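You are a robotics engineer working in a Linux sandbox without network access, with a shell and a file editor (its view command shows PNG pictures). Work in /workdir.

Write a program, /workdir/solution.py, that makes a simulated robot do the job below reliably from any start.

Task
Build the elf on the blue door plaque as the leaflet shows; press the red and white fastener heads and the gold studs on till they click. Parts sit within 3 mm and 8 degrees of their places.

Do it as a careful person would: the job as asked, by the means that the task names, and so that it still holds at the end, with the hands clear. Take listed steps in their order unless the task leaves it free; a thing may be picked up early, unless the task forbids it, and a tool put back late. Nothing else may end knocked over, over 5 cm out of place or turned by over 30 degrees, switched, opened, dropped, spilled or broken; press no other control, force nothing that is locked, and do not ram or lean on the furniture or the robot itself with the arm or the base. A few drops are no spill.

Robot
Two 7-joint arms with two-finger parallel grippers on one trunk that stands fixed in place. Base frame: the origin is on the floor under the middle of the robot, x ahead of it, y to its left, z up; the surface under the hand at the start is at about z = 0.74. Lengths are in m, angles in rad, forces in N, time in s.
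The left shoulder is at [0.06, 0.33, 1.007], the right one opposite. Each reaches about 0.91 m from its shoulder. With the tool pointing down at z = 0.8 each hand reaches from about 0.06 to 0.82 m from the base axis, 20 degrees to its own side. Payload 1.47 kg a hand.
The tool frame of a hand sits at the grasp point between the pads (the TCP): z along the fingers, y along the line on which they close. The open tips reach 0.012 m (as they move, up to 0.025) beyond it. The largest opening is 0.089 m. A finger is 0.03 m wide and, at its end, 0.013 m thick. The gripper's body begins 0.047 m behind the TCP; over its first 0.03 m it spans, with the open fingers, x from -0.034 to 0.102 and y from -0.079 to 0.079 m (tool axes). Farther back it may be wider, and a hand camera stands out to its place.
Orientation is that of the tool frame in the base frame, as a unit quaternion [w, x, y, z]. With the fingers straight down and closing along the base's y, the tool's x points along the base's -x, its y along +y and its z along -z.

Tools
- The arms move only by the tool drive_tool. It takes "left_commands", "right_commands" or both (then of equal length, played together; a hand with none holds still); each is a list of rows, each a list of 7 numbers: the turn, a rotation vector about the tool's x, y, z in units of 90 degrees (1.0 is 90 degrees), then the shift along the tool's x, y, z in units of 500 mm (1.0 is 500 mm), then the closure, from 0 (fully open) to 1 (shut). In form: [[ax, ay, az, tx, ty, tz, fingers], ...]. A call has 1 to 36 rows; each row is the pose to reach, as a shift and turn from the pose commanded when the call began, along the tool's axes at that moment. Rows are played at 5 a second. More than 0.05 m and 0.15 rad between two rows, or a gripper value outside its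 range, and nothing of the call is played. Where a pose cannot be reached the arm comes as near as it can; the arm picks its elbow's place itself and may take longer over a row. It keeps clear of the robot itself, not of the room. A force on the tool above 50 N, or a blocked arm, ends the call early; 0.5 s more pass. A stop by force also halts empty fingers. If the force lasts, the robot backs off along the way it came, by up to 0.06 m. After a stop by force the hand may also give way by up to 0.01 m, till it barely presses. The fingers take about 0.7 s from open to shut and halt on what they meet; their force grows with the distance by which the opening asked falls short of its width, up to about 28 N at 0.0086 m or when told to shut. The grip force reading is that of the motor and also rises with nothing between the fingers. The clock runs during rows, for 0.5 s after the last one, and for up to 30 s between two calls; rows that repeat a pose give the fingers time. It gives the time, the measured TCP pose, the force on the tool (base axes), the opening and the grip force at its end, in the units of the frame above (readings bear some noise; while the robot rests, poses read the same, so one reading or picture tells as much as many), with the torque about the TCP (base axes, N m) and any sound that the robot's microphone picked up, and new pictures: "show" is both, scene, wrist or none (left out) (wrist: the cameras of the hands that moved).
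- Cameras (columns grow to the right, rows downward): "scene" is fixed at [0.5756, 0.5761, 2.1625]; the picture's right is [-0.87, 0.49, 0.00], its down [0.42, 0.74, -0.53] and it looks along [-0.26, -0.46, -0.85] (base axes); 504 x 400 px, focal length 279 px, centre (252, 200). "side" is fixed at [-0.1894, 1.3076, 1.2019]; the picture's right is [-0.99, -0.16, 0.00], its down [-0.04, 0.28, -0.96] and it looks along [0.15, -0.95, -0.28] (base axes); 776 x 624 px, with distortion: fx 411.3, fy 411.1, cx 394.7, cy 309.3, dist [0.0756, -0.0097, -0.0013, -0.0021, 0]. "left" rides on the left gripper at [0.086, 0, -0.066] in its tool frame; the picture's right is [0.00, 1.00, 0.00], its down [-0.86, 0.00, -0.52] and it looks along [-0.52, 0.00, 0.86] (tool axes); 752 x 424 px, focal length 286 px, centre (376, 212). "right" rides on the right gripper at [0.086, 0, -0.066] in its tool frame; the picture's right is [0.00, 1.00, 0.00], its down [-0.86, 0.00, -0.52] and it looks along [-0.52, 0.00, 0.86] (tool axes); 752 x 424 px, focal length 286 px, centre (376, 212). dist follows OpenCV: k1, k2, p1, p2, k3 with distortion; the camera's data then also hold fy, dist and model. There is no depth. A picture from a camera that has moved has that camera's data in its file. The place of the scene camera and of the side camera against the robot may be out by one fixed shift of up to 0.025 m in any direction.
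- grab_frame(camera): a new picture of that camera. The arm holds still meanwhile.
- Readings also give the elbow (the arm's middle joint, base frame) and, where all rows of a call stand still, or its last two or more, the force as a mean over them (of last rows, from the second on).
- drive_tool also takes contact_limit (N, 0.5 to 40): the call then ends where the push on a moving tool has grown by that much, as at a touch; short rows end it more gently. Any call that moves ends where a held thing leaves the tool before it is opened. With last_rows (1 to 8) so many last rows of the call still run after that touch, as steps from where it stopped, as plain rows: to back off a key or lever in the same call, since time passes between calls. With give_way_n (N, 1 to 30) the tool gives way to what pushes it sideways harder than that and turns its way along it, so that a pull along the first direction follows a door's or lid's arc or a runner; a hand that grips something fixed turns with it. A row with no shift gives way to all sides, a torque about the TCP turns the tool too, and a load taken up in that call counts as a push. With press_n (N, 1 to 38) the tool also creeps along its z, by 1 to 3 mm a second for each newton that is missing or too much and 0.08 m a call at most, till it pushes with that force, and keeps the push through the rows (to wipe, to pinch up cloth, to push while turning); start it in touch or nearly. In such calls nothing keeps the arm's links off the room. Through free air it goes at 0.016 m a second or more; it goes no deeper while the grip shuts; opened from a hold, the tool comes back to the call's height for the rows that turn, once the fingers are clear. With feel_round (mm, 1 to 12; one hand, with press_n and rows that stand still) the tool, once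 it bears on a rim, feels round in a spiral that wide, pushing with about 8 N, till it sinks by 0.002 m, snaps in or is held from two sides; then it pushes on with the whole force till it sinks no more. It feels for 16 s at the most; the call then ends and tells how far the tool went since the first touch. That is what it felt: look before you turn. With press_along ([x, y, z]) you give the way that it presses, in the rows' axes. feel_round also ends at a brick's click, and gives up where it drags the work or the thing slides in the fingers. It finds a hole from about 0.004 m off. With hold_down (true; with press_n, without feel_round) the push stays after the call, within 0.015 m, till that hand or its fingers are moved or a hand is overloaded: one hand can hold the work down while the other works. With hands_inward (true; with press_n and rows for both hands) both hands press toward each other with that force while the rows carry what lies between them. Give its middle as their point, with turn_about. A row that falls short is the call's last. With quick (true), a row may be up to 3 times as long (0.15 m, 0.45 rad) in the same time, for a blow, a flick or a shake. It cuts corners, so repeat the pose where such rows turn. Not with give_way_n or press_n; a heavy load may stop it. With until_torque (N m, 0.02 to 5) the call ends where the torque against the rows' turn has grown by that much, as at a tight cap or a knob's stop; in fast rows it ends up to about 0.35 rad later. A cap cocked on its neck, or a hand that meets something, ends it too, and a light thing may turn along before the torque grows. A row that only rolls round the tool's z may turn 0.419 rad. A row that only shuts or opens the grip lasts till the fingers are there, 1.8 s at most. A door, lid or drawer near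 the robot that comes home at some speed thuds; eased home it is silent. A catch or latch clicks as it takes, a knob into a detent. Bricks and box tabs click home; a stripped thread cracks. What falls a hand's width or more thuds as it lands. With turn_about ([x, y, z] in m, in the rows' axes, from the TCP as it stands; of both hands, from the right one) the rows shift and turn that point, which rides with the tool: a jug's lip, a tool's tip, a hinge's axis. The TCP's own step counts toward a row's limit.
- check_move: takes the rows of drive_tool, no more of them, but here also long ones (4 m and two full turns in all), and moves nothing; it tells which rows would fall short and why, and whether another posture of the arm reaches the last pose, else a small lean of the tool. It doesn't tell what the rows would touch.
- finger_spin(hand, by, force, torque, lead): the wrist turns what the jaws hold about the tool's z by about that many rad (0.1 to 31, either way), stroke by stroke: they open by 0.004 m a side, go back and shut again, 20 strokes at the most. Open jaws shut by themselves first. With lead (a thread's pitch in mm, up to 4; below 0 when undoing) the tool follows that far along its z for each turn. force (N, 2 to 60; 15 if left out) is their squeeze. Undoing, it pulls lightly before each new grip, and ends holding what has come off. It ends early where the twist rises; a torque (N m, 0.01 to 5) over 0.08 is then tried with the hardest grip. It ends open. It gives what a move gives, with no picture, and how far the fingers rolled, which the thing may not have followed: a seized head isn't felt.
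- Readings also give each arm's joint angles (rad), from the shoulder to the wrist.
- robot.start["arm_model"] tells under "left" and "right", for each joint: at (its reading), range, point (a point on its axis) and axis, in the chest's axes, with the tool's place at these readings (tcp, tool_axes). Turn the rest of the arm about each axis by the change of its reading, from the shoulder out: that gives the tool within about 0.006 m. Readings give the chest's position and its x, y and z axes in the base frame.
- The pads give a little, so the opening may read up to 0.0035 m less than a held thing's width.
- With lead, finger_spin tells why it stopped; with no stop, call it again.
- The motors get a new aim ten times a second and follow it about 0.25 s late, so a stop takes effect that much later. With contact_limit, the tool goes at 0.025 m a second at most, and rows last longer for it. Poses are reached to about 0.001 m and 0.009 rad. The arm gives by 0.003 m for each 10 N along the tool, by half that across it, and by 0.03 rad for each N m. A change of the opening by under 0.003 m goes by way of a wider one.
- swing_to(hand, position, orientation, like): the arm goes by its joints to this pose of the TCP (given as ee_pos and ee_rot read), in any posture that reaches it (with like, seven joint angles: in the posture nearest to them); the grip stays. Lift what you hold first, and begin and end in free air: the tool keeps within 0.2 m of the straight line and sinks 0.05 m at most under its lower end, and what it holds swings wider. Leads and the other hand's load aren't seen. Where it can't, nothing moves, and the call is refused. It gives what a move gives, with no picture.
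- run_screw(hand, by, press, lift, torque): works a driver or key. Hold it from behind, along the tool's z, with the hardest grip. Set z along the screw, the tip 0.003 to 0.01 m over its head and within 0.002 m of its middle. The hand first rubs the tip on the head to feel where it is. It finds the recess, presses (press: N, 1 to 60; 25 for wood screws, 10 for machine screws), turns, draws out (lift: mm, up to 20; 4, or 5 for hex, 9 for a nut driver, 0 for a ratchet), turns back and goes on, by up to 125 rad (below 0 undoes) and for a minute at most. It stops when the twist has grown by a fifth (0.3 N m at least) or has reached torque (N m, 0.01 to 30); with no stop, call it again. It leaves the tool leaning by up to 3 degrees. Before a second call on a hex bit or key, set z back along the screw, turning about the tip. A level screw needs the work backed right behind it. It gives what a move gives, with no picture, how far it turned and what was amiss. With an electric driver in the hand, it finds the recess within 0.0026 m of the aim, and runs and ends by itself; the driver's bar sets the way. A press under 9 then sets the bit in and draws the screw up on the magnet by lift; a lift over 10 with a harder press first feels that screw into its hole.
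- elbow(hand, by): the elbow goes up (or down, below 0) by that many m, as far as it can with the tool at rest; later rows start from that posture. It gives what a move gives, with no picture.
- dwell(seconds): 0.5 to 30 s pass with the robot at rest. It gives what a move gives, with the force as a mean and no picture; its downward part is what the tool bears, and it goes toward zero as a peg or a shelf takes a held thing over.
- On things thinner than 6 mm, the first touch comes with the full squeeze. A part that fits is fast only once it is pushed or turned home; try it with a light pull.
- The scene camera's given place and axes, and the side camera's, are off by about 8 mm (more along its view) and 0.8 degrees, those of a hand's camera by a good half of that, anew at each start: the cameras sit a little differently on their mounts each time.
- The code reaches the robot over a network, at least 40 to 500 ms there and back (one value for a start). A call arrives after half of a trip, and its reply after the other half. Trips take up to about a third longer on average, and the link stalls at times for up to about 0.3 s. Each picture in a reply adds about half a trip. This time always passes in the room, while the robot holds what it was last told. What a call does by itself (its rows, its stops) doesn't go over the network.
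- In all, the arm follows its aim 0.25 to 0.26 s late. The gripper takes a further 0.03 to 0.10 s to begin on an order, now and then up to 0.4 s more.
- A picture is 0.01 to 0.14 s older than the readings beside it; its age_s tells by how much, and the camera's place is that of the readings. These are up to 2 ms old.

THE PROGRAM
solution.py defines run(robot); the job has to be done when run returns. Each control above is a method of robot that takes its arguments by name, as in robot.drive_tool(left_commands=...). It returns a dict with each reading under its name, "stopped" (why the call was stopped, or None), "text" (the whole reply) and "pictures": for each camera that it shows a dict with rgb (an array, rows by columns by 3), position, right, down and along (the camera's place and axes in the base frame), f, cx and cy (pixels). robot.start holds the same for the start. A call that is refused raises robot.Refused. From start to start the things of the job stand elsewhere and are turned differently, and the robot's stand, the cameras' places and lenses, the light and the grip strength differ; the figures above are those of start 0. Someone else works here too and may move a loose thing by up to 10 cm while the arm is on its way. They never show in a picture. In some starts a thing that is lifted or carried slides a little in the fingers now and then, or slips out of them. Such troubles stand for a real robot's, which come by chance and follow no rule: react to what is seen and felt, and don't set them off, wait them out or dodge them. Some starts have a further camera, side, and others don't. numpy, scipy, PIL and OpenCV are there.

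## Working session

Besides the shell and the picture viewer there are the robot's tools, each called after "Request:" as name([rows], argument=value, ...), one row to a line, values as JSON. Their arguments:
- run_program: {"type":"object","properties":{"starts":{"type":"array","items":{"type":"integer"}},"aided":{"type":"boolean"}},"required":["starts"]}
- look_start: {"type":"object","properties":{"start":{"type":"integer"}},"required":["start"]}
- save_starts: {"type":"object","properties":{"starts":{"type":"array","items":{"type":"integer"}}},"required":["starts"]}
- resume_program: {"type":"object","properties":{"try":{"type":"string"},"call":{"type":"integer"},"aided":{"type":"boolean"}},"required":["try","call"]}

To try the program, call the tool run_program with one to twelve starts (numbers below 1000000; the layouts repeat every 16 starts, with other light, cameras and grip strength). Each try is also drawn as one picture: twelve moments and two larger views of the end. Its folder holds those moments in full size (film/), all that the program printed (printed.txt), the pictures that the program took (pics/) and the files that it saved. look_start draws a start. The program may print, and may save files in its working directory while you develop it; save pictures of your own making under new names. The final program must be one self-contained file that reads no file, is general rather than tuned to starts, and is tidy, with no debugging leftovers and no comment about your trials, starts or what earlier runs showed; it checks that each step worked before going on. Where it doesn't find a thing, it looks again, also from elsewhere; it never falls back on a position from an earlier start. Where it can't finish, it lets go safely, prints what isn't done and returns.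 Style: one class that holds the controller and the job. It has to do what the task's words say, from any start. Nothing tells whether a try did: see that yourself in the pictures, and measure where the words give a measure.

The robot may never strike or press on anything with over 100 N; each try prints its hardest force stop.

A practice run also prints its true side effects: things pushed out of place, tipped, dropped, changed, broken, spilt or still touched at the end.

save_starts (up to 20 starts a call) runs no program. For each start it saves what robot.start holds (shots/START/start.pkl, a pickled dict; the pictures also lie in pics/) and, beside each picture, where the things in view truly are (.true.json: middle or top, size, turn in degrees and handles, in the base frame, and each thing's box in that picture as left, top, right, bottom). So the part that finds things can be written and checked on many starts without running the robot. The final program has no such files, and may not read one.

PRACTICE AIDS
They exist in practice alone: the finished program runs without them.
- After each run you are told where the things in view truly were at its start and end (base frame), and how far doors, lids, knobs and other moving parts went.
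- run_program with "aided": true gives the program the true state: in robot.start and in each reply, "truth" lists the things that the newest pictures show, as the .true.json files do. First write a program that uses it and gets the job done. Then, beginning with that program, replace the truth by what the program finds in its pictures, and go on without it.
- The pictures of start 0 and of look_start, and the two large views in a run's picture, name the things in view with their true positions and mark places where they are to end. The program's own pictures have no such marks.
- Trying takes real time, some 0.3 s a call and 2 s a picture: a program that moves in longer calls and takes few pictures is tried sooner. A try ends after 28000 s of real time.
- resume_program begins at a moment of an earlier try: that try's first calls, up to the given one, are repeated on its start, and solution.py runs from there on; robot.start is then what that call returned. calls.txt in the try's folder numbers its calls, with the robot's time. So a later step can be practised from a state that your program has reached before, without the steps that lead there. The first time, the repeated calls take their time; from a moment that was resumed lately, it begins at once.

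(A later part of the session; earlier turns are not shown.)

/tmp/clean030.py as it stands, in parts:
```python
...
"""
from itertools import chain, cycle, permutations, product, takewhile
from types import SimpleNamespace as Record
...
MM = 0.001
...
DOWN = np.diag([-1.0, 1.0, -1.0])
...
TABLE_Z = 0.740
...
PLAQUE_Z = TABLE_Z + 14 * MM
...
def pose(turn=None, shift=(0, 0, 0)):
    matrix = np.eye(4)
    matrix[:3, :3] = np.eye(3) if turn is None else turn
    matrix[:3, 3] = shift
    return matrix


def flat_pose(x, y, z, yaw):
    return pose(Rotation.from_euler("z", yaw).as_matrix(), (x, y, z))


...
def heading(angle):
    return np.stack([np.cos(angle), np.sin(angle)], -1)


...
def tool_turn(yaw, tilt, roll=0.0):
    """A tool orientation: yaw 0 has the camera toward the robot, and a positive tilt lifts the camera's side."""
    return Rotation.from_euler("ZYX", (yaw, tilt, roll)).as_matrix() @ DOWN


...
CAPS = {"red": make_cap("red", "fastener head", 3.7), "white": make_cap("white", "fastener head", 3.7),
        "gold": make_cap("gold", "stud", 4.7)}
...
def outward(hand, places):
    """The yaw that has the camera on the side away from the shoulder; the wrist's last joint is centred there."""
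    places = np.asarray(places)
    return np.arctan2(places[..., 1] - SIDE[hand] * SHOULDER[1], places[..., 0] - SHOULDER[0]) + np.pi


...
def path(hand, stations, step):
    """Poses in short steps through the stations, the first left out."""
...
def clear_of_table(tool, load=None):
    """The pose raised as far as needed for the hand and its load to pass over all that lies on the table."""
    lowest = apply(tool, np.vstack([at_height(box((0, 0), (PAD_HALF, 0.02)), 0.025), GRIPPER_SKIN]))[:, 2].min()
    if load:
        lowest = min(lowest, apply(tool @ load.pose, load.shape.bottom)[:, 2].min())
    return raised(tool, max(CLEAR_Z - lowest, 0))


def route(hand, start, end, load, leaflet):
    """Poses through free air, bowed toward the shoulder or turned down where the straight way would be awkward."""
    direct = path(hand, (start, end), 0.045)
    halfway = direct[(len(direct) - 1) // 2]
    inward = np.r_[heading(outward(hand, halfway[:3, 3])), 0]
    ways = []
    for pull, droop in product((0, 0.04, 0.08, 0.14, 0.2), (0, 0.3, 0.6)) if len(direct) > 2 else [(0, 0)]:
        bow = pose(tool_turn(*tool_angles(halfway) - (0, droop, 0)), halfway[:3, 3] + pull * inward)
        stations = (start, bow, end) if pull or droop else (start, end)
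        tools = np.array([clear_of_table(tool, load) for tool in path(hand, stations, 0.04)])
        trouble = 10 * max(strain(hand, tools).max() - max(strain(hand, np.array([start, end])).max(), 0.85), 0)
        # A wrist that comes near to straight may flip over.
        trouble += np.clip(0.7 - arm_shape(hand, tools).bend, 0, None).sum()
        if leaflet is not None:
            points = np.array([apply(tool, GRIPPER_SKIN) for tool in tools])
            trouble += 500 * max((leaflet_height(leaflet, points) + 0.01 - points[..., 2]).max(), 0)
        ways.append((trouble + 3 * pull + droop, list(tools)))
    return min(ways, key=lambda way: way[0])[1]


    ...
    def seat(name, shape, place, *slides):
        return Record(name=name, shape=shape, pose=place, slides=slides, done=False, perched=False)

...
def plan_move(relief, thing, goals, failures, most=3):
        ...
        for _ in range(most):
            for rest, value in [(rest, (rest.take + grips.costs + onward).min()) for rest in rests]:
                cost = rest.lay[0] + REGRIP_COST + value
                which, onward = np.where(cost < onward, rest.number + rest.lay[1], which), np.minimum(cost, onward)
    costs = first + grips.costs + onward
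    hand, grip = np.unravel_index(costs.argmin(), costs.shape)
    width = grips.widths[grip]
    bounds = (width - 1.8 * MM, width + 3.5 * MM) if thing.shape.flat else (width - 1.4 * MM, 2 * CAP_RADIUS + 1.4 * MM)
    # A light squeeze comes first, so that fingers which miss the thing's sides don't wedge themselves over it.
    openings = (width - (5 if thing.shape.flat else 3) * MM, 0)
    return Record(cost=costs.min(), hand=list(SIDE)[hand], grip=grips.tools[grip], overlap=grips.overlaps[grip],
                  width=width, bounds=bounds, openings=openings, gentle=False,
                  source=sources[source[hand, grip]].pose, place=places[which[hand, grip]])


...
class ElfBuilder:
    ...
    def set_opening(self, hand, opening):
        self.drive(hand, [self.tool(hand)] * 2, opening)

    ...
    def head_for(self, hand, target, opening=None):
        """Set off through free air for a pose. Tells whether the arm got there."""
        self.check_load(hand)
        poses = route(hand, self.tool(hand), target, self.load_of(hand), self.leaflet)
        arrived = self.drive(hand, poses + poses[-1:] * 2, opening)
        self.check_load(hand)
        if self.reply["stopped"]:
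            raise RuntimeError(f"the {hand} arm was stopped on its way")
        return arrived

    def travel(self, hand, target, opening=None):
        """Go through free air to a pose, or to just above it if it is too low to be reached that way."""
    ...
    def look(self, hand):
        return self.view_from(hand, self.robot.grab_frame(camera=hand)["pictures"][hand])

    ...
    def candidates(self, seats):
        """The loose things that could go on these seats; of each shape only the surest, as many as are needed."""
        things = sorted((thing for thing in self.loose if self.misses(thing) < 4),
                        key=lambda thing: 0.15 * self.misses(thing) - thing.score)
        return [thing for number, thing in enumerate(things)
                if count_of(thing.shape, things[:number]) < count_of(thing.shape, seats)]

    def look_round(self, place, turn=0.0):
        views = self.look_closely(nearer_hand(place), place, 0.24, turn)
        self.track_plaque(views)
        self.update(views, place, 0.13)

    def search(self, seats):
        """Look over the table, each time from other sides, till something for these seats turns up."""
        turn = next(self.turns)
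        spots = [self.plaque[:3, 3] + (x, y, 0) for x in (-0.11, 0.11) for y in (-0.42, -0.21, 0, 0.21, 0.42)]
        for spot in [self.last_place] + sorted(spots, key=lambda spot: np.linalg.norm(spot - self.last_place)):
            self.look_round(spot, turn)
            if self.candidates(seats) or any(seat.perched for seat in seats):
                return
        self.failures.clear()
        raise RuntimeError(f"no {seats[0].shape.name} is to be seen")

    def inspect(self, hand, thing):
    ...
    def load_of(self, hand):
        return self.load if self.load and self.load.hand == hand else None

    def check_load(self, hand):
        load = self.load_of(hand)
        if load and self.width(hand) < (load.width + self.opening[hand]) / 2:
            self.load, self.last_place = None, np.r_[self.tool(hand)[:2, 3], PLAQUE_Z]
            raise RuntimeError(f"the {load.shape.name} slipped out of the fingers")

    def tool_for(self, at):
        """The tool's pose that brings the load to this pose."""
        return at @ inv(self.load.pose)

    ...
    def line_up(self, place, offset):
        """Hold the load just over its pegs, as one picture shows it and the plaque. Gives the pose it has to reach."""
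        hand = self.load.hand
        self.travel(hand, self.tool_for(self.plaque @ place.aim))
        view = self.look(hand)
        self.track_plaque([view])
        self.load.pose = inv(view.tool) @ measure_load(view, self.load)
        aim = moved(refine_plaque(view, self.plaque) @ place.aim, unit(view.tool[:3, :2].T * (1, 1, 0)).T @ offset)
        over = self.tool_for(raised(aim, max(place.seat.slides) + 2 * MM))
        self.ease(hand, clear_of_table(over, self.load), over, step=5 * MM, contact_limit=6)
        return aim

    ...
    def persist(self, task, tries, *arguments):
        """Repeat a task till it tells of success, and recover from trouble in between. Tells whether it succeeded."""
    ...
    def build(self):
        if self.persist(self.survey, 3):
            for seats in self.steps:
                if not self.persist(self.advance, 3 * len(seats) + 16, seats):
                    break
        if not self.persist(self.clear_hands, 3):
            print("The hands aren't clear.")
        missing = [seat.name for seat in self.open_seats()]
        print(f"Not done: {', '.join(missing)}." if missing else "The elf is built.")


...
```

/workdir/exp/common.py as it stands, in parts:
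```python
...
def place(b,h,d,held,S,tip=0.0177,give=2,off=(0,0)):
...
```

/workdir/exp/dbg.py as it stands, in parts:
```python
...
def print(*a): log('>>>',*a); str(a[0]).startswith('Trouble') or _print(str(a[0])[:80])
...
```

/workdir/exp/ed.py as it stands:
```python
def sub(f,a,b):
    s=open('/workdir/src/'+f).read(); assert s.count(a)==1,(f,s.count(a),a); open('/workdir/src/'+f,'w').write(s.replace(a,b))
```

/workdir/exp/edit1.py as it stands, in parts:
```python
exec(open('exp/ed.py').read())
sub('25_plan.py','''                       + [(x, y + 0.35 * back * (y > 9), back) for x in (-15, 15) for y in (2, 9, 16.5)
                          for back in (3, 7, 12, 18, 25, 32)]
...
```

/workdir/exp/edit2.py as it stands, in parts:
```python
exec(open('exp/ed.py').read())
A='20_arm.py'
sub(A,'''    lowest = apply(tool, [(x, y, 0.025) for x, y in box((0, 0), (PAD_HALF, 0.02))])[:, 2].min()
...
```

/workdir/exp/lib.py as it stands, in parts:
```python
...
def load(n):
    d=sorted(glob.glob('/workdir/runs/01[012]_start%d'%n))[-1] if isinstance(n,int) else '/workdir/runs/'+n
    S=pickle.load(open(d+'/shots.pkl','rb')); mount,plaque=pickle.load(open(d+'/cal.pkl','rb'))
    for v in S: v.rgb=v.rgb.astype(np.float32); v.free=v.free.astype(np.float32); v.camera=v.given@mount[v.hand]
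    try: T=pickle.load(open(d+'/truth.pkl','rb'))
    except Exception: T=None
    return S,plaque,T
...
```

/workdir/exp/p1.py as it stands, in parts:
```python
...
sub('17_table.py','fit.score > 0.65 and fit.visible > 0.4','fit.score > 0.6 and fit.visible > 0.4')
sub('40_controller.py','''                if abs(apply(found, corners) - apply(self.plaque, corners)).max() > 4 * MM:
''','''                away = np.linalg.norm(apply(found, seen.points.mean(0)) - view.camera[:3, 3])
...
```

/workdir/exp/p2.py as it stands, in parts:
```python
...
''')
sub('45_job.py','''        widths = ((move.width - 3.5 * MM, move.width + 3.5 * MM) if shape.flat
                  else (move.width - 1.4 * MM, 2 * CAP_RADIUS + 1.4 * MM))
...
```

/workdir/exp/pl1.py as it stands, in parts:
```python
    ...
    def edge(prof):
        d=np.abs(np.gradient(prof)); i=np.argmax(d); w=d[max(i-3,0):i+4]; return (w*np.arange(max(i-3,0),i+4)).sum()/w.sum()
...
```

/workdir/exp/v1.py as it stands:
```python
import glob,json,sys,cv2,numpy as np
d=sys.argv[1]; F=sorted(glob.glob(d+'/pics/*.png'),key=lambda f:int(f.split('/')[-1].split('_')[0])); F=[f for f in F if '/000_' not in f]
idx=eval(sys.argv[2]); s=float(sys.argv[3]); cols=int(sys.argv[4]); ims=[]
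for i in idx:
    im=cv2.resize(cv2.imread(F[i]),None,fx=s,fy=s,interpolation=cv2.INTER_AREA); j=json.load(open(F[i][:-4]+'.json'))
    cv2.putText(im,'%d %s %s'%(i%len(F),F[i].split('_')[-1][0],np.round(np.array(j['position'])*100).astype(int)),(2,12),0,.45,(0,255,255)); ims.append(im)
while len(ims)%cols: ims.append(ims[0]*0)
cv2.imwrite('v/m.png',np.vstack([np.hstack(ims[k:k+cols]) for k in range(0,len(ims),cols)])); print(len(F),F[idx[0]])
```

```bash
cd /workdir; cp /tmp/clean030.py solution.py; cat > exp/t3.py <<'E'
exec(open('exp/ed.py').read())
sub('20_arm.py','''def route(hand, start, end, load, leaflet):
    """Poses through free air, bowed toward the shoulder or turned down where the straight way would be awkward."""
    direct = path(hand, (start, end), 0.045)
    halfway = direct[(len(direct) - 1) // 2]
    inward = np.r_[heading(outward(hand, halfway[:3, 3])), 0]
    ways = []
    for pull, droop in product((0, 0.04, 0.08, 0.14, 0.2), (0, 0.3, 0.6)) if len(direct) > 2 else [(0, 0)]:
''','''def route(hand, start, end, load, plaque, leaflet):
    """Poses through free air, bowed toward the shoulder or turned down where the straight way would be awkward."""
    direct = path(hand, (start, end), 0.045)
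    halfway = direct[(len(direct) - 1) // 2]
    inward = np.r_[heading(outward(hand, halfway[:3, 3])), 0]
    pulls, step, ways = (0, 0.04, 0.08, 0.14, 0.2), 0.04, []
    if load and not load.shape.flat:
        # A cap can roll, so it is carried more slowly and back from the table's front edge.
        back = np.clip(plaque[0, 3] + 0.02 - halfway[0, 3], 0, 0.35 * np.linalg.norm((end - start)[:2, 3]))
        pulls, step = (-back, -back / 2) + pulls, 0.03
    for pull, droop in product(pulls, (0, 0.3, 0.6)) if len(direct) > 2 else [(0, 0)]:
''')
sub('20_arm.py','path(hand, stations, 0.04)])','path(hand, stations, step)])')
sub('40_controller.py','self.load_of(hand), self.leaflet)','self.load_of(hand), self.plaque, self.leaflet)')
sub('25_plan.py','''    # A light squeeze comes first, so that fingers which miss the thing's sides don't wedge themselves over it.
    openings = (width - (5 if thing.shape.flat else 3) * MM, 0)
''','''    # A light squeeze comes first, so that fingers which miss the thing's sides don't wedge themselves over it. A cap
    # is carried lightly too, since hard pads would shoot it away should they come onto its dome.
    openings = (width - 5 * MM, 0) if thing.shape.flat else (width - 3 * MM, 0, width - 3.6 * MM)
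''')
sub('45_job.py','''        self.travel(hand, self.tool_for(self.plaque @ place.aim))
        view = self.look(hand)
''','''        self.travel(hand, self.tool_for(self.plaque @ place.aim))
        if self.opening[hand] > 0:
            self.set_opening(hand, 0)
            self.check_load(hand)
        view = self.look(hand)
''')
sub('45_job.py','''        """Look over the table, each time from other sides, till something for these seats turns up."""
        turn = next(self.turns)
        spots = [self.plaque[:3, 3] + (x, y, 0) for x in (-0.11, 0.11) for y in (-0.42, -0.21, 0, 0.21, 0.42)]
        for spot in [self.last_place] + sorted(spots, key=lambda spot: np.linalg.norm(spot - self.last_place)):
            self.look_round(spot, turn)
            if self.candidates(seats) or any(seat.perched for seat in seats):
                return
        self.failures.clear()
        raise RuntimeError(f"no {seats[0].shape.name} is to be seen")
''','''        """Look over the table, in each round from other sides, till something for these seats turns up."""
        spots = [self.plaque[:3, 3] + (x, y, 0) for x in (-0.11, 0.11) for y in (-0.42, -0.21, 0, 0.21, 0.42)]
        for turn in islice(self.turns, 4):
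            for spot in [self.last_place] + sorted(spots, key=lambda spot: np.linalg.norm(spot - self.last_place)):
                self.look_round(spot, turn)
                if self.candidates(seats) or any(seat.perched for seat in seats):
                    return
            self.failures.clear()
        raise LookupError(f"no {seats[0].shape.name} is to be seen")
''')
sub('45_job.py','''        if self.persist(self.survey, 3):
            for seats in self.steps:
                if not self.persist(self.advance, 3 * len(seats) + 16, seats):
                    break
''','''        try:
            if self.persist(self.survey, 3):
                for seats in self.steps:
                    if not self.persist(self.advance, 3 * len(seats) + 16, seats):
                        break
        except LookupError as loss:
            print(f"Giving up: {loss}.")
''')
sub('00_head.py','import chain, cycle, permutations','import chain, cycle, islice, permutations')
E
python3 exp/t3.py; python3 build.py; python3 exp/lint.py | head -3
cat > exp/t5.py <<'E'
exec(open('exp/lib.py').read())
P=flat_pose(.602,.075,PLAQUE_Z,-np.pi/2); Lf=flat_pose(.87,.075,TABLE_Z,0); ld=Record(shape=CAPS['red'],pose=pose(DOWN.T,(0,0,.018)))
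for h,a,b in(('right',(.5,-.43),(.463,.113)),('right',(.548,-.22),(.628,.106)),('left',(.41,-.08),(.52,.11)),('right',(.8,-.3),(.46,.03)),('right',(.5,.0),(.51,.01))):
    A,B=(clear_of_table(pose(tool_turn(outward(h,np.r_[p,0])+y,.2),(*p,.77)),ld) for p,y in((a,.5),(b,-.7)))
    R=route(h,A,B,ld,P,Lf); print(len(R),np.array([r[:3,3] for r in R])[::3].round(2).tolist(), max(np.linalg.norm((x-y)[:3,3]) for x,y in zip(R,R[1:])).round(3))
E
./py exp/t5.py; grep -h "squeeze 11.0" runs/028*/log.txt | awk '{print $5,$7}' | sort | uniq -c | sort -rn | head -8
```

```text
2309 lines
unused def __init__
undefined set()
unread fields {None}
22 [[0.51, -0.4, 0.82], [0.53, -0.32, 0.82], [0.56, -0.24, 0.82], [0.58, -0.16, 0.82], [0.61, -0.08, 0.82], [0.56, -0.01, 0.82], [0.51, 0.05, 0.82], [0.46, 0.11, 0.82]] 0.028
12 [[0.56, -0.19, 0.82], [0.59, -0.12, 0.82], [0.62, -0.04, 0.82], [0.62, 0.05, 0.82]] 0.03
10 [[0.43, -0.07, 0.82], [0.51, -0.03, 0.82], [0.53, 0.03, 0.82], [0.52, 0.11, 0.82]] 0.028
17 [[0.78, -0.28, 0.82], [0.72, -0.22, 0.82], [0.66, -0.16, 0.82], [0.6, -0.1, 0.82], [0.54, -0.04, 0.82], [0.48, 0.01, 0.82]] 0.028
12 [[0.5, 0.0, 0.82], [0.51, 0.01, 0.82], [0.51, 0.01, 0.82], [0.51, 0.01, 0.82]] 0.002
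      6 14.1 8
      6 14.0 8
      5 13.9 6
      5 13.6 8
      4 14.2 8
      4 14.1 7
      4 13.9 8
      3 14.3 8
```

```bash
cd /workdir; rm -rf src_032; cp -r src src_032; md5sum solution.py
```

```text
da9b0d3eef19140903f043bff12927b3  solution.py
```

Request:
run_program(starts=[215,217], aided=false)

```text
start 215: the program ran to its end; ended at 995 s after 480 calls; force stops 0; side effects: none; picture: runs/032_start215/film.png
truly, at the start (base frame, m): door plaque middle [0.658, -0.07, 0.756], turned -91.0 degrees; elf hand middle [0.609, -0.272, 0.756], turned -126.0 degrees; elf boot middle [0.735, -0.502, 0.749], turned 94.0 degrees; elf hand middle [0.508, 0.414, 0.743], turned 88.0 degrees; elf boot middle [0.691, 0.165, 0.757], turned -87.0 degrees; elf sleeve middle [0.501, -0.39, 0.749], turned -88.0 degrees; elf sleeve middle [0.834, 0.198, 0.749], turned 113.0 degrees; elf thigh middle [0.673, 0.264, 0.749], turned -137.0 degrees; elf thigh middle [0.6, 0.325, 0.755], turned -165.0 degrees; elf tunic middle [0.795, -0.359, 0.758], turned -105.0 degrees; elf head middle [0.815, 0.352, 0.76], turned -53.0 degrees; fastener head middle [0.599, -0.374, 0.751], turned -2.0 degrees; fastener head middle [0.546, -0.56, 0.745], turned 63.0 degrees; fastener head middle [0.62, -0.549, 0.745], turned 177.0 degrees; fastener head middle [0.498, -0.545, 0.745], turned 164.0 degrees; fastener head middle [0.654, -0.552, 0.745], turned 59.0 degrees
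truly, at the end (base frame, m): door plaque middle [0.657, -0.07, 0.756], turned -91.0 degrees; elf hand middle [0.641, -0.153, 0.762], turned -91.0 degrees; elf boot middle [0.539, -0.114, 0.762], turned -91.0 degrees; elf hand middle [0.643, 0.013, 0.762], turned -91.0 degrees; elf boot middle [0.54, -0.023, 0.762], turned -91.0 degrees; elf sleeve middle [0.676, -0.12, 0.757], turned -110.0 degrees; elf thigh middle [0.59, -0.042, 0.757], turned 164.0 degrees; elf thigh middle [0.59, -0.097, 0.757], turned -165.0 degrees; elf tunic middle [0.646, -0.07, 0.767], turned -91.0 degrees; elf head middle [0.749, -0.063, 0.774], turned -90.0 degrees; fastener head middle [0.607, -0.092, 0.771], turned -52.0 degrees; fastener head middle [0.608, -0.047, 0.771], turned -130.0 degrees; fastener head middle [0.683, -0.102, 0.771], turned 1.0 degrees; fastener head middle [0.669, -0.138, 0.771], turned 77.0 degrees; fastener head middle [0.573, -0.036, 0.771], turned -115.0 degrees; fastener head middle [0.572, -0.101, 0.771], turned -94.0 degrees
The elf is built.

start 217: the program ran to its end; ended at 1271 s after 522 calls; force stops 0; side effects: none; picture: runs/032_start217/film.png
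truly, at the start (base frame, m): door plaque middle [0.562, 0.127, 0.756], turned -89.0 degrees; elf hand middle [0.759, -0.146, 0.743], turned -16.0 degrees; elf boot middle [0.472, -0.251, 0.749], turned -172.0 degrees; elf hand middle [0.511, 0.523, 0.758], turned -155.0 degrees; elf boot middle [0.609, 0.363, 0.749], turned -145.0 degrees; elf sleeve middle [0.48, -0.347, 0.743], turned 124.0 degrees; elf sleeve middle [0.724, 0.374, 0.746], turned 118.0 degrees; elf thigh middle [0.418, 0.363, 0.755], turned -116.0 degrees; elf thigh middle [0.381, 0.466, 0.748], turned 8.0 degrees; elf tunic middle [0.6, -0.097, 0.763], turned -30.0 degrees; elf head middle [0.683, 0.594, 0.756], turned 105.0 degrees; fastener head middle [0.374, -0.253, 0.745], turned 40.0 degrees; fastener head middle [0.522, -0.144, 0.751], turned 47.0 degrees; fastener head middle [0.384, -0.339, 0.745], turned 155.0 degrees; fastener head middle [0.603, -0.307, 0.751], turned 146.0 degrees; fastener head middle [0.358, 0.029, 0.745], turned -10.0 degrees
truly, at the end (base frame, m): door plaque middle [0.562, 0.127, 0.756], turned -89.0 degrees; elf hand middle [0.549, 0.044, 0.762], turned -89.0 degrees; elf boot middle [0.445, 0.079, 0.762], turned -89.0 degrees; elf hand middle [0.545, 0.21, 0.762], turned -89.0 degrees; elf boot middle [0.443, 0.17, 0.762], turned -88.0 degrees; elf sleeve middle [0.581, 0.177, 0.757], turned -69.0 degrees; elf sleeve middle [0.583, 0.078, 0.757], turned 72.0 degrees; elf thigh middle [0.496, 0.098, 0.757], turned -162.0 degrees; elf thigh middle [0.494, 0.154, 0.757], turned -14.0 degrees; elf tunic middle [0.55, 0.127, 0.767], turned -89.0 degrees; elf head middle [0.653, 0.138, 0.774], turned -88.0 degrees; fastener head middle [0.512, 0.149,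 0.771], turned 1.0 degrees; fastener head middle [0.588, 0.159, 0.771], turned 83.0 degrees; fastener head middle [0.589, 0.097, 0.771], turned 37.0 degrees; fastener head middle [0.513, 0.104, 0.771], turned -43.0 degrees; fastener head middle [0.574, 0.195, 0.771], turned -120.0 degrees
Trouble: the fingers have no proper hold of the white fastener head.
The elf is built.
```

```bash
cd /workdir; uptime; ps aux --sort=-%cpu | head -5 | cut -c1-160; for d in runs/030_start* runs/032_start* runs/028_start*; do echo $d $(stat -c %y $d/pics/000_scene.png | cut -c12-19) $(ls -t --full-time $d/pics | sed -n 2p | awk '{print substr($7,1,8)}') $(ls -tr --full-time $d/pics | sed -n 12p | awk '{print substr($7,1,8)}') $(stat -c %y $d/film.png | cut -c12-19); done; ./py exp/v1.py runs/032_start215 "[-1]" 1.3 1
```

```text
 04:53:36 up 12:34,  0 users,  load average: 0.16, 0.20, 0.24
USER       PID %CPU %MEM    VSZ   RSS TTY      STAT START   TIME COMMAND
root         1  0.6  0.3  68148 13876 ?        S<Ll Dec21   4:37 /process_api --firecracker-init --addr 0.0.0.0:2024 --max-ws-buffer-size 32768 --block-local-co
root      6918  0.4  0.0      0     0 ?        I    04:21   0:07 [kdamond.0]
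root      6189  0.0  0.0      0     0 ?        I    03:00   0:02 [kworker/1:2-virtio_vsock]
runs/030_start208 00:00:00 00:00:00 00:00:00 00:00:00
runs/030_start209 00:00:00 00:00:00 00:00:00 00:00:00
runs/030_start210 00:00:00 00:00:00 00:00:00 00:00:00
runs/030_start211 00:00:00 00:00:00 00:00:00 00:00:00
runs/030_start212 00:00:00 00:00:00 00:00:00 00:00:00
runs/030_start213 00:00:00 00:00:00 00:00:00 00:00:00
runs/030_start214 00:00:00 00:00:00 00:00:00 00:00:00
runs/030_start216 00:00:00 00:00:00 00:00:00 00:00:00
runs/032_start215 00:00:00 00:00:00 00:00:00 00:00:00
runs/032_start217 00:00:00 00:00:00 00:00:00 00:00:00
runs/028_start200 00:00:00 00:00:00 00:00:00 00:00:00
runs/028_start201 00:00:00 00:00:00 00:00:00 00:00:00
runs/028_start202 00:00:00 00:00:00 00:00:00 00:00:00
runs/028_start203 00:00:00 00:00:00 00:00:00 00:00:00
runs/028_start204 00:00:00 00:00:00 00:00:00 00:00:00
runs/028_start205 00:00:00 00:00:00 00:00:00 00:00:00
runs/028_start206 00:00:00 00:00:00 00:00:00 00:00:00
runs/028_start207 00:00:00 00:00:00 00:00:00 00:00:00
106 runs/032_start215/pics/526_right.png
```

View /workdir/v/m.png

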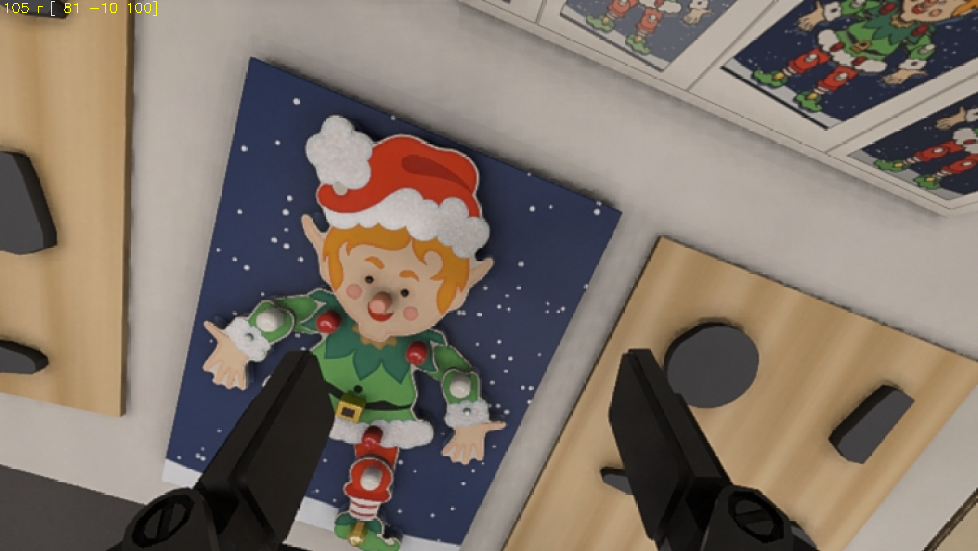

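Request:
run_program(starts=[218,219,220,221,222,223,225,229], aided=false)

```text
start 218: the program ran to its end; ended at 1046 s after 497 calls; force stops 0; side effects: none; picture: runs/033_start218/film.png
truly, at the start (base frame, m): door plaque middle [0.674, 0.122, 0.756], turned -88.0 degrees; elf hand middle [0.531, -0.227, 0.749], turned -69.0 degrees; elf boot middle [0.749, -0.299, 0.749], turned 69.0 degrees; elf hand middle [0.527, 0.386, 0.758], turned -106.0 degrees; elf boot middle [0.679, 0.359, 0.756], turned -102.0 degrees; elf sleeve middle [0.541, -0.387, 0.743], turned -169.0 degrees; elf sleeve middle [0.852, 0.426, 0.743], turned 116.0 degrees; elf thigh middle [0.619, 0.582, 0.746], turned -10.0 degrees; elf thigh middle [0.488, 0.569, 0.748], turned 76.0 degrees; elf tunic middle [0.766, -0.135, 0.763], turned -180.0 degrees; elf head middle [0.76, 0.551, 0.758], turned -173.0 degrees; fastener head middle [0.499, -0.046, 0.751], turned 127.0 degrees; fastener head middle [0.652, -0.197, 0.751], turned -100.0 degrees; fastener head middle [0.577, -0.081, 0.751], turned -45.0 degrees; fastener head middle [0.602, -0.191, 0.751], turned 30.0 degrees; fastener head middle [0.638, -0.287, 0.751], turned -2.0 degrees
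truly, at the end (base frame, m): door plaque middle [0.673, 0.122, 0.756], turned -88.0 degrees; elf hand middle [0.661, 0.039, 0.762], turned -88.0 degrees; elf boot middle [0.558, 0.073, 0.762], turned -88.0 degrees; elf hand middle [0.655, 0.205, 0.762], turned -88.0 degrees; elf boot middle [0.554, 0.163, 0.762], turned -88.0 degrees; elf sleeve middle [0.696, 0.074, 0.757], turned -108.0 degrees; elf sleeve middle [0.692, 0.172, 0.757], turned 112.0 degrees; elf thigh middle [0.608, 0.092, 0.757], turned -162.0 degrees; elf thigh middle [0.606, 0.147, 0.757], turned -14.0 degrees; elf tunic middle [0.662, 0.122, 0.767], turned -88.0 degrees; elf head middle [0.765, 0.134, 0.774], turned -87.0 degrees; fastener head middle [0.625, 0.098, 0.771], turned -10.0 degrees; fastener head middle [0.623, 0.143, 0.771], turned -76.0 degrees; fastener head middle [0.699, 0.154, 0.771], turned 15.0 degrees; fastener head middle [0.701, 0.092, 0.771], turned 173.0 degrees; fastener head middle [0.684, 0.19, 0.771], turned 101.0 degrees
The elf is built.

start 219: the program ran to its end; ended at 1496 s after 560 calls; force stops 0; side effects: none; picture: runs/033_start219/film.png
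truly, at the start (base frame, m): door plaque middle [0.602, -0.025, 0.756], turned -90.0 degrees; elf hand middle [0.567, -0.475, 0.748], turned -112.0 degrees; elf boot middle [0.688, -0.468, 0.751], turned -63.0 degrees; elf hand middle [0.544, 0.364, 0.758], turned -147.0 degrees; elf boot middle [0.588, 0.205, 0.758], turned 128.0 degrees; elf sleeve middle [0.507, -0.344, 0.749], turned -167.0 degrees; elf sleeve middle [0.794, 0.156, 0.743], turned 87.0 degrees; elf thigh middle [0.476, 0.179, 0.753], turned 92.0 degrees; elf thigh middle [0.441, 0.35, 0.754], turned -34.0 degrees; elf tunic middle [0.722, -0.288, 0.763], turned 128.0 degrees; elf head middle [0.678, 0.445, 0.758], turned 102.0 degrees; fastener head middle [0.522, -0.277, 0.751], turned 45.0 degrees; fastener head middle [0.428, -0.336, 0.745], turned 45.0 degrees; fastener head middle [0.46, -0.185, 0.745], turned 130.0 degrees; fastener head middle [0.565, -0.313, 0.751], turned -53.0 degrees; fastener head middle [0.466, -0.454, 0.751], turned 91.0 degrees
truly, at the end (base frame, m): door plaque middle [0.601, -0.025, 0.756], turned -90.0 degrees; elf hand middle [0.586, -0.108, 0.762], turned -90.0 degrees; elf boot middle [0.484, -0.07, 0.762], turned -90.0 degrees; elf hand middle [0.587, 0.058, 0.762], turned -90.0 degrees; elf boot middle [0.485, 0.021, 0.762], turned -91.0 degrees; elf sleeve middle [0.622, 0.024, 0.757], turned -71.0 degrees; elf sleeve middle [0.621, -0.074, 0.757], turned 71.0 degrees; elf thigh middle [0.535, -0.052, 0.757], turned 16.0 degrees; elf thigh middle [0.535, 0.002, 0.757], turned -17.0 degrees; elf tunic middle [0.59, -0.025, 0.767], turned -90.0 degrees; elf head middle [0.694, -0.017, 0.774], turned -90.0 degrees; fastener head middle [0.552,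 -0.047, 0.771], turned -163.0 degrees; fastener head middle [0.628, -0.056, 0.771], turned 85.0 degrees; fastener head middle [0.552, -0.002, 0.771], turned 38.0 degrees; fastener head middle [0.518, -0.057, 0.771], turned 1.0 degrees; fastener head middle [0.615, 0.042, 0.771], turned -39.0 degrees
Trouble: the fingers have no proper hold of the head.
The elf is built.

start 220: the program ran to its end; ended at 1270 s after 578 calls; force stops 0; side effects: none; picture: runs/033_start220/film.png
truly, at the start (base frame, m): door plaque middle [0.689, 0.131, 0.756], turned -88.0 degrees; elf hand middle [0.562, -0.254, 0.749], turned 36.0 degrees; elf boot middle [0.813, -0.29, 0.754], turned -72.0 degrees; elf hand middle [0.56, 0.614, 0.747], turned 6.0 degrees; elf boot middle [0.651, 0.383, 0.758], turned -4.0 degrees; elf sleeve middle [0.588, -0.105, 0.749], turned -127.0 degrees; elf sleeve middle [0.761, 0.373, 0.749], turned 46.0 degrees; elf thigh middle [0.545, 0.37, 0.755], turned -22.0 degrees; elf thigh middle [0.532, 0.493, 0.748], turned 127.0 degrees; elf tunic middle [0.815, -0.146, 0.762], turned -10.0 degrees; elf head middle [0.81, 0.579, 0.758], turned -94.0 degrees; fastener head middle [0.652, -0.176, 0.751], turned 104.0 degrees; fastener head middle [0.525, -0.268, 0.745], turned 147.0 degrees; fastener head middle [0.632, -0.337, 0.745], turned 85.0 degrees; fastener head middle [0.606, -0.187, 0.751], turned 39.0 degrees; fastener head middle [0.511, -0.194, 0.745], turned -39.0 degrees
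truly, at the end (base frame, m): door plaque middle [0.659, 0.124, 0.756], turned -89.0 degrees; elf hand middle [0.646, 0.042, 0.762], turned -89.0 degrees; elf boot middle [0.542, 0.077, 0.762], turned -88.0 degrees; elf hand middle [0.642, 0.207, 0.762], turned -88.0 degrees; elf boot middle [0.54, 0.167, 0.762], turned -89.0 degrees; elf sleeve middle [0.678, 0.174, 0.757], turned -70.0 degrees; elf sleeve middle [0.68, 0.076, 0.757], turned 71.0 degrees; elf thigh middle [0.591, 0.15, 0.757], turned -15.0 degrees; elf thigh middle [0.593, 0.095, 0.757], turned 17.0 degrees; elf tunic middle [0.647, 0.125, 0.767], turned -89.0 degrees; elf head middle [0.751, 0.135, 0.774], turned -88.0 degrees; fastener head middle [0.686, 0.094, 0.771], turned -5.0 degrees; fastener head middle [0.609, 0.146, 0.771], turned 69.0 degrees; fastener head middle [0.61, 0.101, 0.771], turned 17.0 degrees; fastener head middle [0.685, 0.156, 0.771], turned 6.0 degrees; fastener head middle [0.576, 0.09, 0.771], turned -29.0 degrees
Trouble: the fingers have no proper hold of the thigh.
Trouble: the fingers have no proper hold of the thigh.
Trouble: the fingers have no proper hold of the hand (mirrored).
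Trouble: the white fastener head isn't where it was.
Trouble: the white fastener head isn't where it was.
Trouble: the white fastener head slipped out of the fingers.
The elf is built.

start 221: the program ran to its end; ended at 1430 s after 645 calls; force stops 0; side effects: none; picture: runs/033_start221/film.png
truly, at the start (base frame, m): door plaque middle [0.614, 0.027, 0.756], turned -90.0 degrees; elf hand middle [0.499, -0.298, 0.749], turned 146.0 degrees; elf boot middle [0.441, -0.44, 0.747], turned -32.0 degrees; elf hand middle [0.543, 0.288, 0.749], turned 158.0 degrees; elf boot middle [0.452, 0.433, 0.751], turned -12.0 degrees; elf sleeve middle [0.534, -0.174, 0.749], turned -146.0 degrees; elf sleeve middle [0.547, 0.482, 0.747], turned 139.0 degrees; elf thigh middle [0.769, 0.226, 0.749], turned -3.0 degrees; elf thigh middle [0.434, 0.29, 0.746], turned 86.0 degrees; elf tunic middle [0.773, -0.37, 0.756], turned -97.0 degrees; elf head middle [0.728, 0.464, 0.758], turned 132.0 degrees; fastener head middle [0.59, -0.373, 0.751], turned 80.0 degrees; fastener head middle [0.411, -0.252, 0.745], turned 49.0 degrees; fastener head middle [0.559, -0.123, 0.745], turned -117.0 degrees; fastener head middle [0.715, -0.178, 0.751], turned -170.0 degrees; fastener head middle [0.591, -0.267, 0.751], turned 167.0 degrees
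truly, at the end (base frame, m): door plaque middle [0.613, 0.024, 0.756], turned -89.0 degrees; elf hand middle [0.599, -0.06, 0.762], turned -88.0 degrees; elf boot middle [0.496, -0.023, 0.762], turned -89.0 degrees; elf hand middle [0.597, 0.106, 0.762], turned -90.0 degrees; elf boot middle [0.495, 0.067, 0.762], turned -89.0 degrees; elf sleeve middle [0.632, 0.073, 0.757], turned -69.0 degrees; elf sleeve middle [0.634, -0.025, 0.757], turned -108.0 degrees; elf thigh middle [0.547, 0.05, 0.757], turned -16.0 degrees; elf thigh middle [0.547, -0.005, 0.757], turned -163.0 degrees; elf tunic middle [0.602, 0.023, 0.767], turned -89.0 degrees; elf head middle [0.705, 0.034, 0.774], turned -88.0 degrees; fastener head middle [0.639, 0.055, 0.771], turned 11.0 degrees; fastener head middle [0.564, 0.045, 0.771], turned -68.0 degrees; fastener head middle [0.64, -0.007, 0.771], turned -123.0 degrees; fastener head middle [0.564, 0.0, 0.771], turned 175.0 degrees; fastener head middle [0.628, -0.044, 0.771], turned 87.0 degrees
Trouble: the fingers have no proper hold of the thigh.
Trouble: the left thigh doesn't go on.
Trouble: the thigh slipped out of the fingers.
Trouble: the fingers have no proper hold of the thigh.
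Trouble: the boot (mirrored) slipped out of the fingers.
The elf is built.

start 222: the program ran to its end; ended at 1257 s after 555 calls; force stops 0; side effects: none; picture: runs/033_start222/film.png
truly, at the start (base frame, m): door plaque middle [0.559, -0.032, 0.756], turned -88.0 degrees; elf hand middle [0.429, -0.253, 0.749], turned -91.0 degrees; elf boot middle [0.69, -0.481, 0.747], turned -7.0 degrees; elf hand middle [0.523, 0.352, 0.758], turned -145.0 degrees; elf boot middle [0.588, 0.205, 0.758], turned -5.0 degrees; elf sleeve middle [0.443, -0.508, 0.743], turned 96.0 degrees; elf sleeve middle [0.771, 0.26, 0.743], turned 160.0 degrees; elf thigh middle [0.414, 0.159, 0.748], turned -43.0 degrees; elf thigh middle [0.41, 0.333, 0.749], turned -55.0 degrees; elf tunic middle [0.553, -0.322, 0.761], turned -9.0 degrees; elf head middle [0.661, 0.418, 0.76], turned 13.0 degrees; fastener head middle [0.429, -0.413, 0.751], turned 48.0 degrees; fastener head middle [0.377, -0.516, 0.745], turned -24.0 degrees; fastener head middle [0.431, -0.337, 0.751], turned 39.0 degrees; fastener head middle [0.426, -0.372, 0.751], turned 162.0 degrees; fastener head middle [0.497, -0.262, 0.751], turned 19.0 degrees
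truly, at the end (base frame, m): door plaque middle [0.558, -0.033, 0.756], turned -88.0 degrees; elf hand middle [0.546, -0.116, 0.762], turned -89.0 degrees; elf boot middle [0.442, -0.082, 0.762], turned -88.0 degrees; elf hand middle [0.541, 0.049, 0.762], turned -88.0 degrees; elf boot middle [0.439, 0.009, 0.762], turned -88.0 degrees; elf sleeve middle [0.577, 0.018, 0.757], turned -68.0 degrees; elf sleeve middle [0.58, -0.081, 0.757], turned 72.0 degrees; elf thigh middle [0.491, -0.008, 0.757], turned -15.0 degrees; elf thigh middle [0.493, -0.062, 0.757], turned -162.0 degrees; elf tunic middle [0.547, -0.033, 0.767], turned -88.0 degrees; elf head middle [0.65, -0.022, 0.774], turned -88.0 degrees; fastener head middle [0.586, -0.063, 0.771], turned -63.0 degrees; fastener head middle [0.508, -0.012, 0.771], turned -124.0 degrees; fastener head middle [0.51, -0.057, 0.771], turned -172.0 degrees; fastener head middle [0.476, -0.068, 0.771], turned 37.0 degrees; fastener head middle [0.574, -0.1, 0.771], turned 67.0 degrees
Trouble: the boot (mirrored) isn't where it was.
Trouble: the hand slipped out of the fingers.
The elf is built.

start 223: the program ran to its end; ended at 1701 s after 694 calls; force stops 0; side effects: none; picture: runs/033_start223/film.png
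truly, at the start (base frame, m): door plaque middle [0.724, 0.115, 0.756], turned 92.0 degrees; elf hand middle [0.536, -0.221, 0.748], turned -40.0 degrees; elf boot middle [0.848, -0.343, 0.746], turned -98.0 degrees; elf hand middle [0.678, 0.621, 0.746], turned 45.0 degrees; elf boot middle [0.613, 0.332, 0.754], turned 8.0 degrees; elf sleeve middle [0.633, -0.326, 0.747], turned -159.0 degrees; elf sleeve middle [0.727, 0.362, 0.758], turned 39.0 degrees; elf thigh middle [0.586, 0.482, 0.754], turned -114.0 degrees; elf thigh middle [0.665, 0.485, 0.755], turned 156.0 degrees; elf tunic middle [0.79, -0.111, 0.763], turned -94.0 degrees; elf head middle [0.897, 0.527, 0.757], turned 18.0 degrees; fastener head middle [0.749, -0.349, 0.745], turned 138.0 degrees; fastener head middle [0.513, -0.175, 0.745], turned -178.0 degrees; fastener head middle [0.625, -0.265, 0.751], turned -165.0 degrees; fastener head middle [0.695, -0.194, 0.751], turned -123.0 degrees; fastener head middle [0.716, -0.235, 0.751], turned 172.0 degrees
truly, at the end (base frame, m): door plaque middle [0.723, 0.114, 0.756], turned 91.0 degrees; elf hand middle [0.736, 0.197, 0.762], turned 92.0 degrees; elf boot middle [0.84, 0.162, 0.762], turned 91.0 degrees; elf hand middle [0.74, 0.032, 0.762], turned 93.0 degrees; elf boot middle [0.842, 0.072, 0.762], turned 91.0 degrees; elf sleeve middle [0.704, 0.064, 0.757], turned 111.0 degrees; elf sleeve middle [0.701, 0.163, 0.757], turned -108.0 degrees; elf thigh middle [0.789, 0.143, 0.757], turned -162.0 degrees; elf thigh middle [0.79, 0.088, 0.757], turned -15.0 degrees; elf tunic middle [0.734, 0.114, 0.767], turned 91.0 degrees; elf head middle [0.632, 0.103, 0.774], turned 91.0 degrees; fastener head middle [0.697, 0.082, 0.771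], turned 54.0 degrees; fastener head middle [0.696, 0.144, 0.771], turned 140.0 degrees; fastener head middle [0.772, 0.138, 0.771], turned -3.0 degrees; fastener head middle [0.711, 0.046, 0.771], turned 38.0 degrees; fastener head middle [0.708, 0.181, 0.771], turned -73.0 degrees
Trouble: the boot slipped out of the fingers.
The left hand doesn't sit as it should.
Trouble: the red fastener head has moved.
Trouble: the white fastener head isn't where it was.
Trouble: the white fastener head slipped out of the fingers.
The elf is built.

start 225: the program ran to its end; ended at 1017 s after 492 calls; force stops 0; side effects: none; picture: runs/033_start225/film.png
truly, at the start (base frame, m): door plaque middle [0.602, 0.075, 0.756], turned -90.0 degrees; elf hand middle [0.61, -0.401, 0.743], turned -98.0 degrees; elf boot middle [0.72, -0.32, 0.757], turned 80.0 degrees; elf hand middle [0.561, 0.454, 0.758], turned -143.0 degrees; elf boot middle [0.612, 0.277, 0.749], turned -66.0 degrees; elf sleeve middle [0.474, -0.239, 0.749], turned -131.0 degrees; elf sleeve middle [0.456, 0.359, 0.749], turned 55.0 degrees; elf thigh middle [0.456, 0.259, 0.748], turned 47.0 degrees; elf thigh middle [0.476, 0.562, 0.743], turned 112.0 degrees; elf tunic middle [0.643, -0.146, 0.761], turned 174.0 degrees; elf head middle [0.724, 0.434, 0.762], turned 127.0 degrees; fastener head middle [0.534, -0.34, 0.751], turned -139.0 degrees; fastener head middle [0.75, -0.073, 0.745], turned 177.0 degrees; fastener head middle [0.811, -0.222, 0.745], turned 136.0 degrees; fastener head middle [0.548, -0.22, 0.751], turned -133.0 degrees; fastener head middle [0.409, -0.137, 0.745], turned 61.0 degrees
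truly, at the end (base frame, m): door plaque middle [0.602, 0.075, 0.756], turned -90.0 degrees; elf hand middle [0.587, -0.008, 0.762], turned -90.0 degrees; elf boot middle [0.485, 0.029, 0.762], turned -90.0 degrees; elf hand middle [0.587, 0.157, 0.762], turned -90.0 degrees; elf boot middle [0.484, 0.12, 0.762], turned -90.0 degrees; elf sleeve middle [0.622, 0.124, 0.757], turned -70.0 degrees; elf sleeve middle [0.622, 0.025, 0.757], turned -110.0 degrees; elf thigh middle [0.535, 0.102, 0.757], turned 163.0 degrees; elf thigh middle [0.535, 0.047, 0.757], turned 16.0 degrees; elf tunic middle [0.59, 0.074, 0.767], turned -90.0 degrees; elf head middle [0.694, 0.082, 0.774], turned -90.0 degrees; fastener head middle [0.628, 0.106, 0.771], turned 11.0 degrees; fastener head middle [0.628, 0.044, 0.771], turned -159.0 degrees; fastener head middle [0.553, 0.097, 0.771], turned -67.0 degrees; fastener head middle [0.553, 0.052, 0.771], turned -114.0 degrees; fastener head middle [0.518, 0.042, 0.771], turned -77.0 degrees
Trouble: the tunic slipped out of the fingers.
The elf is built.

start 229: the program ran to its end; ended at 1717 s after 733 calls; force stops 0; side effects: none; picture: runs/033_start229/film.png
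truly, at the start (base frame, m): door plaque middle [0.602, 0.075, 0.756], turned -90.0 degrees; elf hand middle [0.437, -0.166, 0.748], turned -12.0 degrees; elf boot middle [0.735, -0.314, 0.756], turned -137.0 degrees; elf hand middle [0.589, 0.448, 0.758], turned 111.0 degrees; elf boot middle [0.623, 0.348, 0.758], turned -68.0 degrees; elf sleeve middle [0.556, -0.254, 0.749], turned 69.0 degrees; elf sleeve middle [0.732, 0.355, 0.756], turned -180.0 degrees; elf thigh middle [0.519, 0.356, 0.757], turned -172.0 degrees; elf thigh middle [0.484, 0.441, 0.749], turned 28.0 degrees; elf tunic middle [0.583, -0.132, 0.762], turned 175.0 degrees; elf head middle [0.788, 0.507, 0.757], turned 139.0 degrees; fastener head middle [0.645, -0.311, 0.751], turned 0.0 degrees; fastener head middle [0.408, -0.078, 0.745], turned 67.0 degrees; fastener head middle [0.414, -0.011, 0.745], turned 17.0 degrees; fastener head middle [0.751, -0.407, 0.745], turned 91.0 degrees; fastener head middle [0.539, -0.337, 0.751], turned 126.0 degrees
truly, at the end (base frame, m): door plaque middle [0.602, 0.075, 0.756], turned -90.0 degrees; elf hand middle [0.587, -0.008, 0.762], turned -90.0 degrees; elf boot middle [0.484, 0.03, 0.762], turned -90.0 degrees; elf hand middle [0.587, 0.158, 0.762], turned -91.0 degrees; elf boot middle [0.484, 0.121, 0.762], turned -90.0 degrees; elf sleeve middle [0.622, 0.124, 0.757], turned -70.0 degrees; elf sleeve middle [0.621, 0.026, 0.757], turned 70.0 degrees; elf thigh middle [0.535, 0.048, 0.757], turned -164.0 degrees; elf thigh middle [0.535, 0.103, 0.757], turned -16.0 degrees; elf tunic middle [0.59, 0.075, 0.767], turned -90.0 degrees; elf head middle [0.694, 0.083, 0.774], turned -90.0 degrees; fastener head middle [0.553, 0.052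, 0.771], turned 82.0 degrees; fastener head middle [0.553, 0.097, 0.771], turned 52.0 degrees; fastener head middle [0.628, 0.106, 0.771], turned -25.0 degrees; fastener head middle [0.628, 0.044, 0.771], turned 46.0 degrees; fastener head middle [0.518, 0.042, 0.771], turned 10.0 degrees
Trouble: the fingers don't get down beside the sleeve.
Trouble: the left arm doesn't get to its place.
Trouble: the fingers have no proper hold of the sleeve.
Trouble: the fingers have no proper hold of the hand (mirrored).
The right hand doesn't sit as it should.
Trouble: the fingers have no proper hold of the white fastener head.
Trouble: the fingers have no proper hold of the white fastener head.
Trouble: the fingers don't get down beside the white fastener head.
The elf is built.
```

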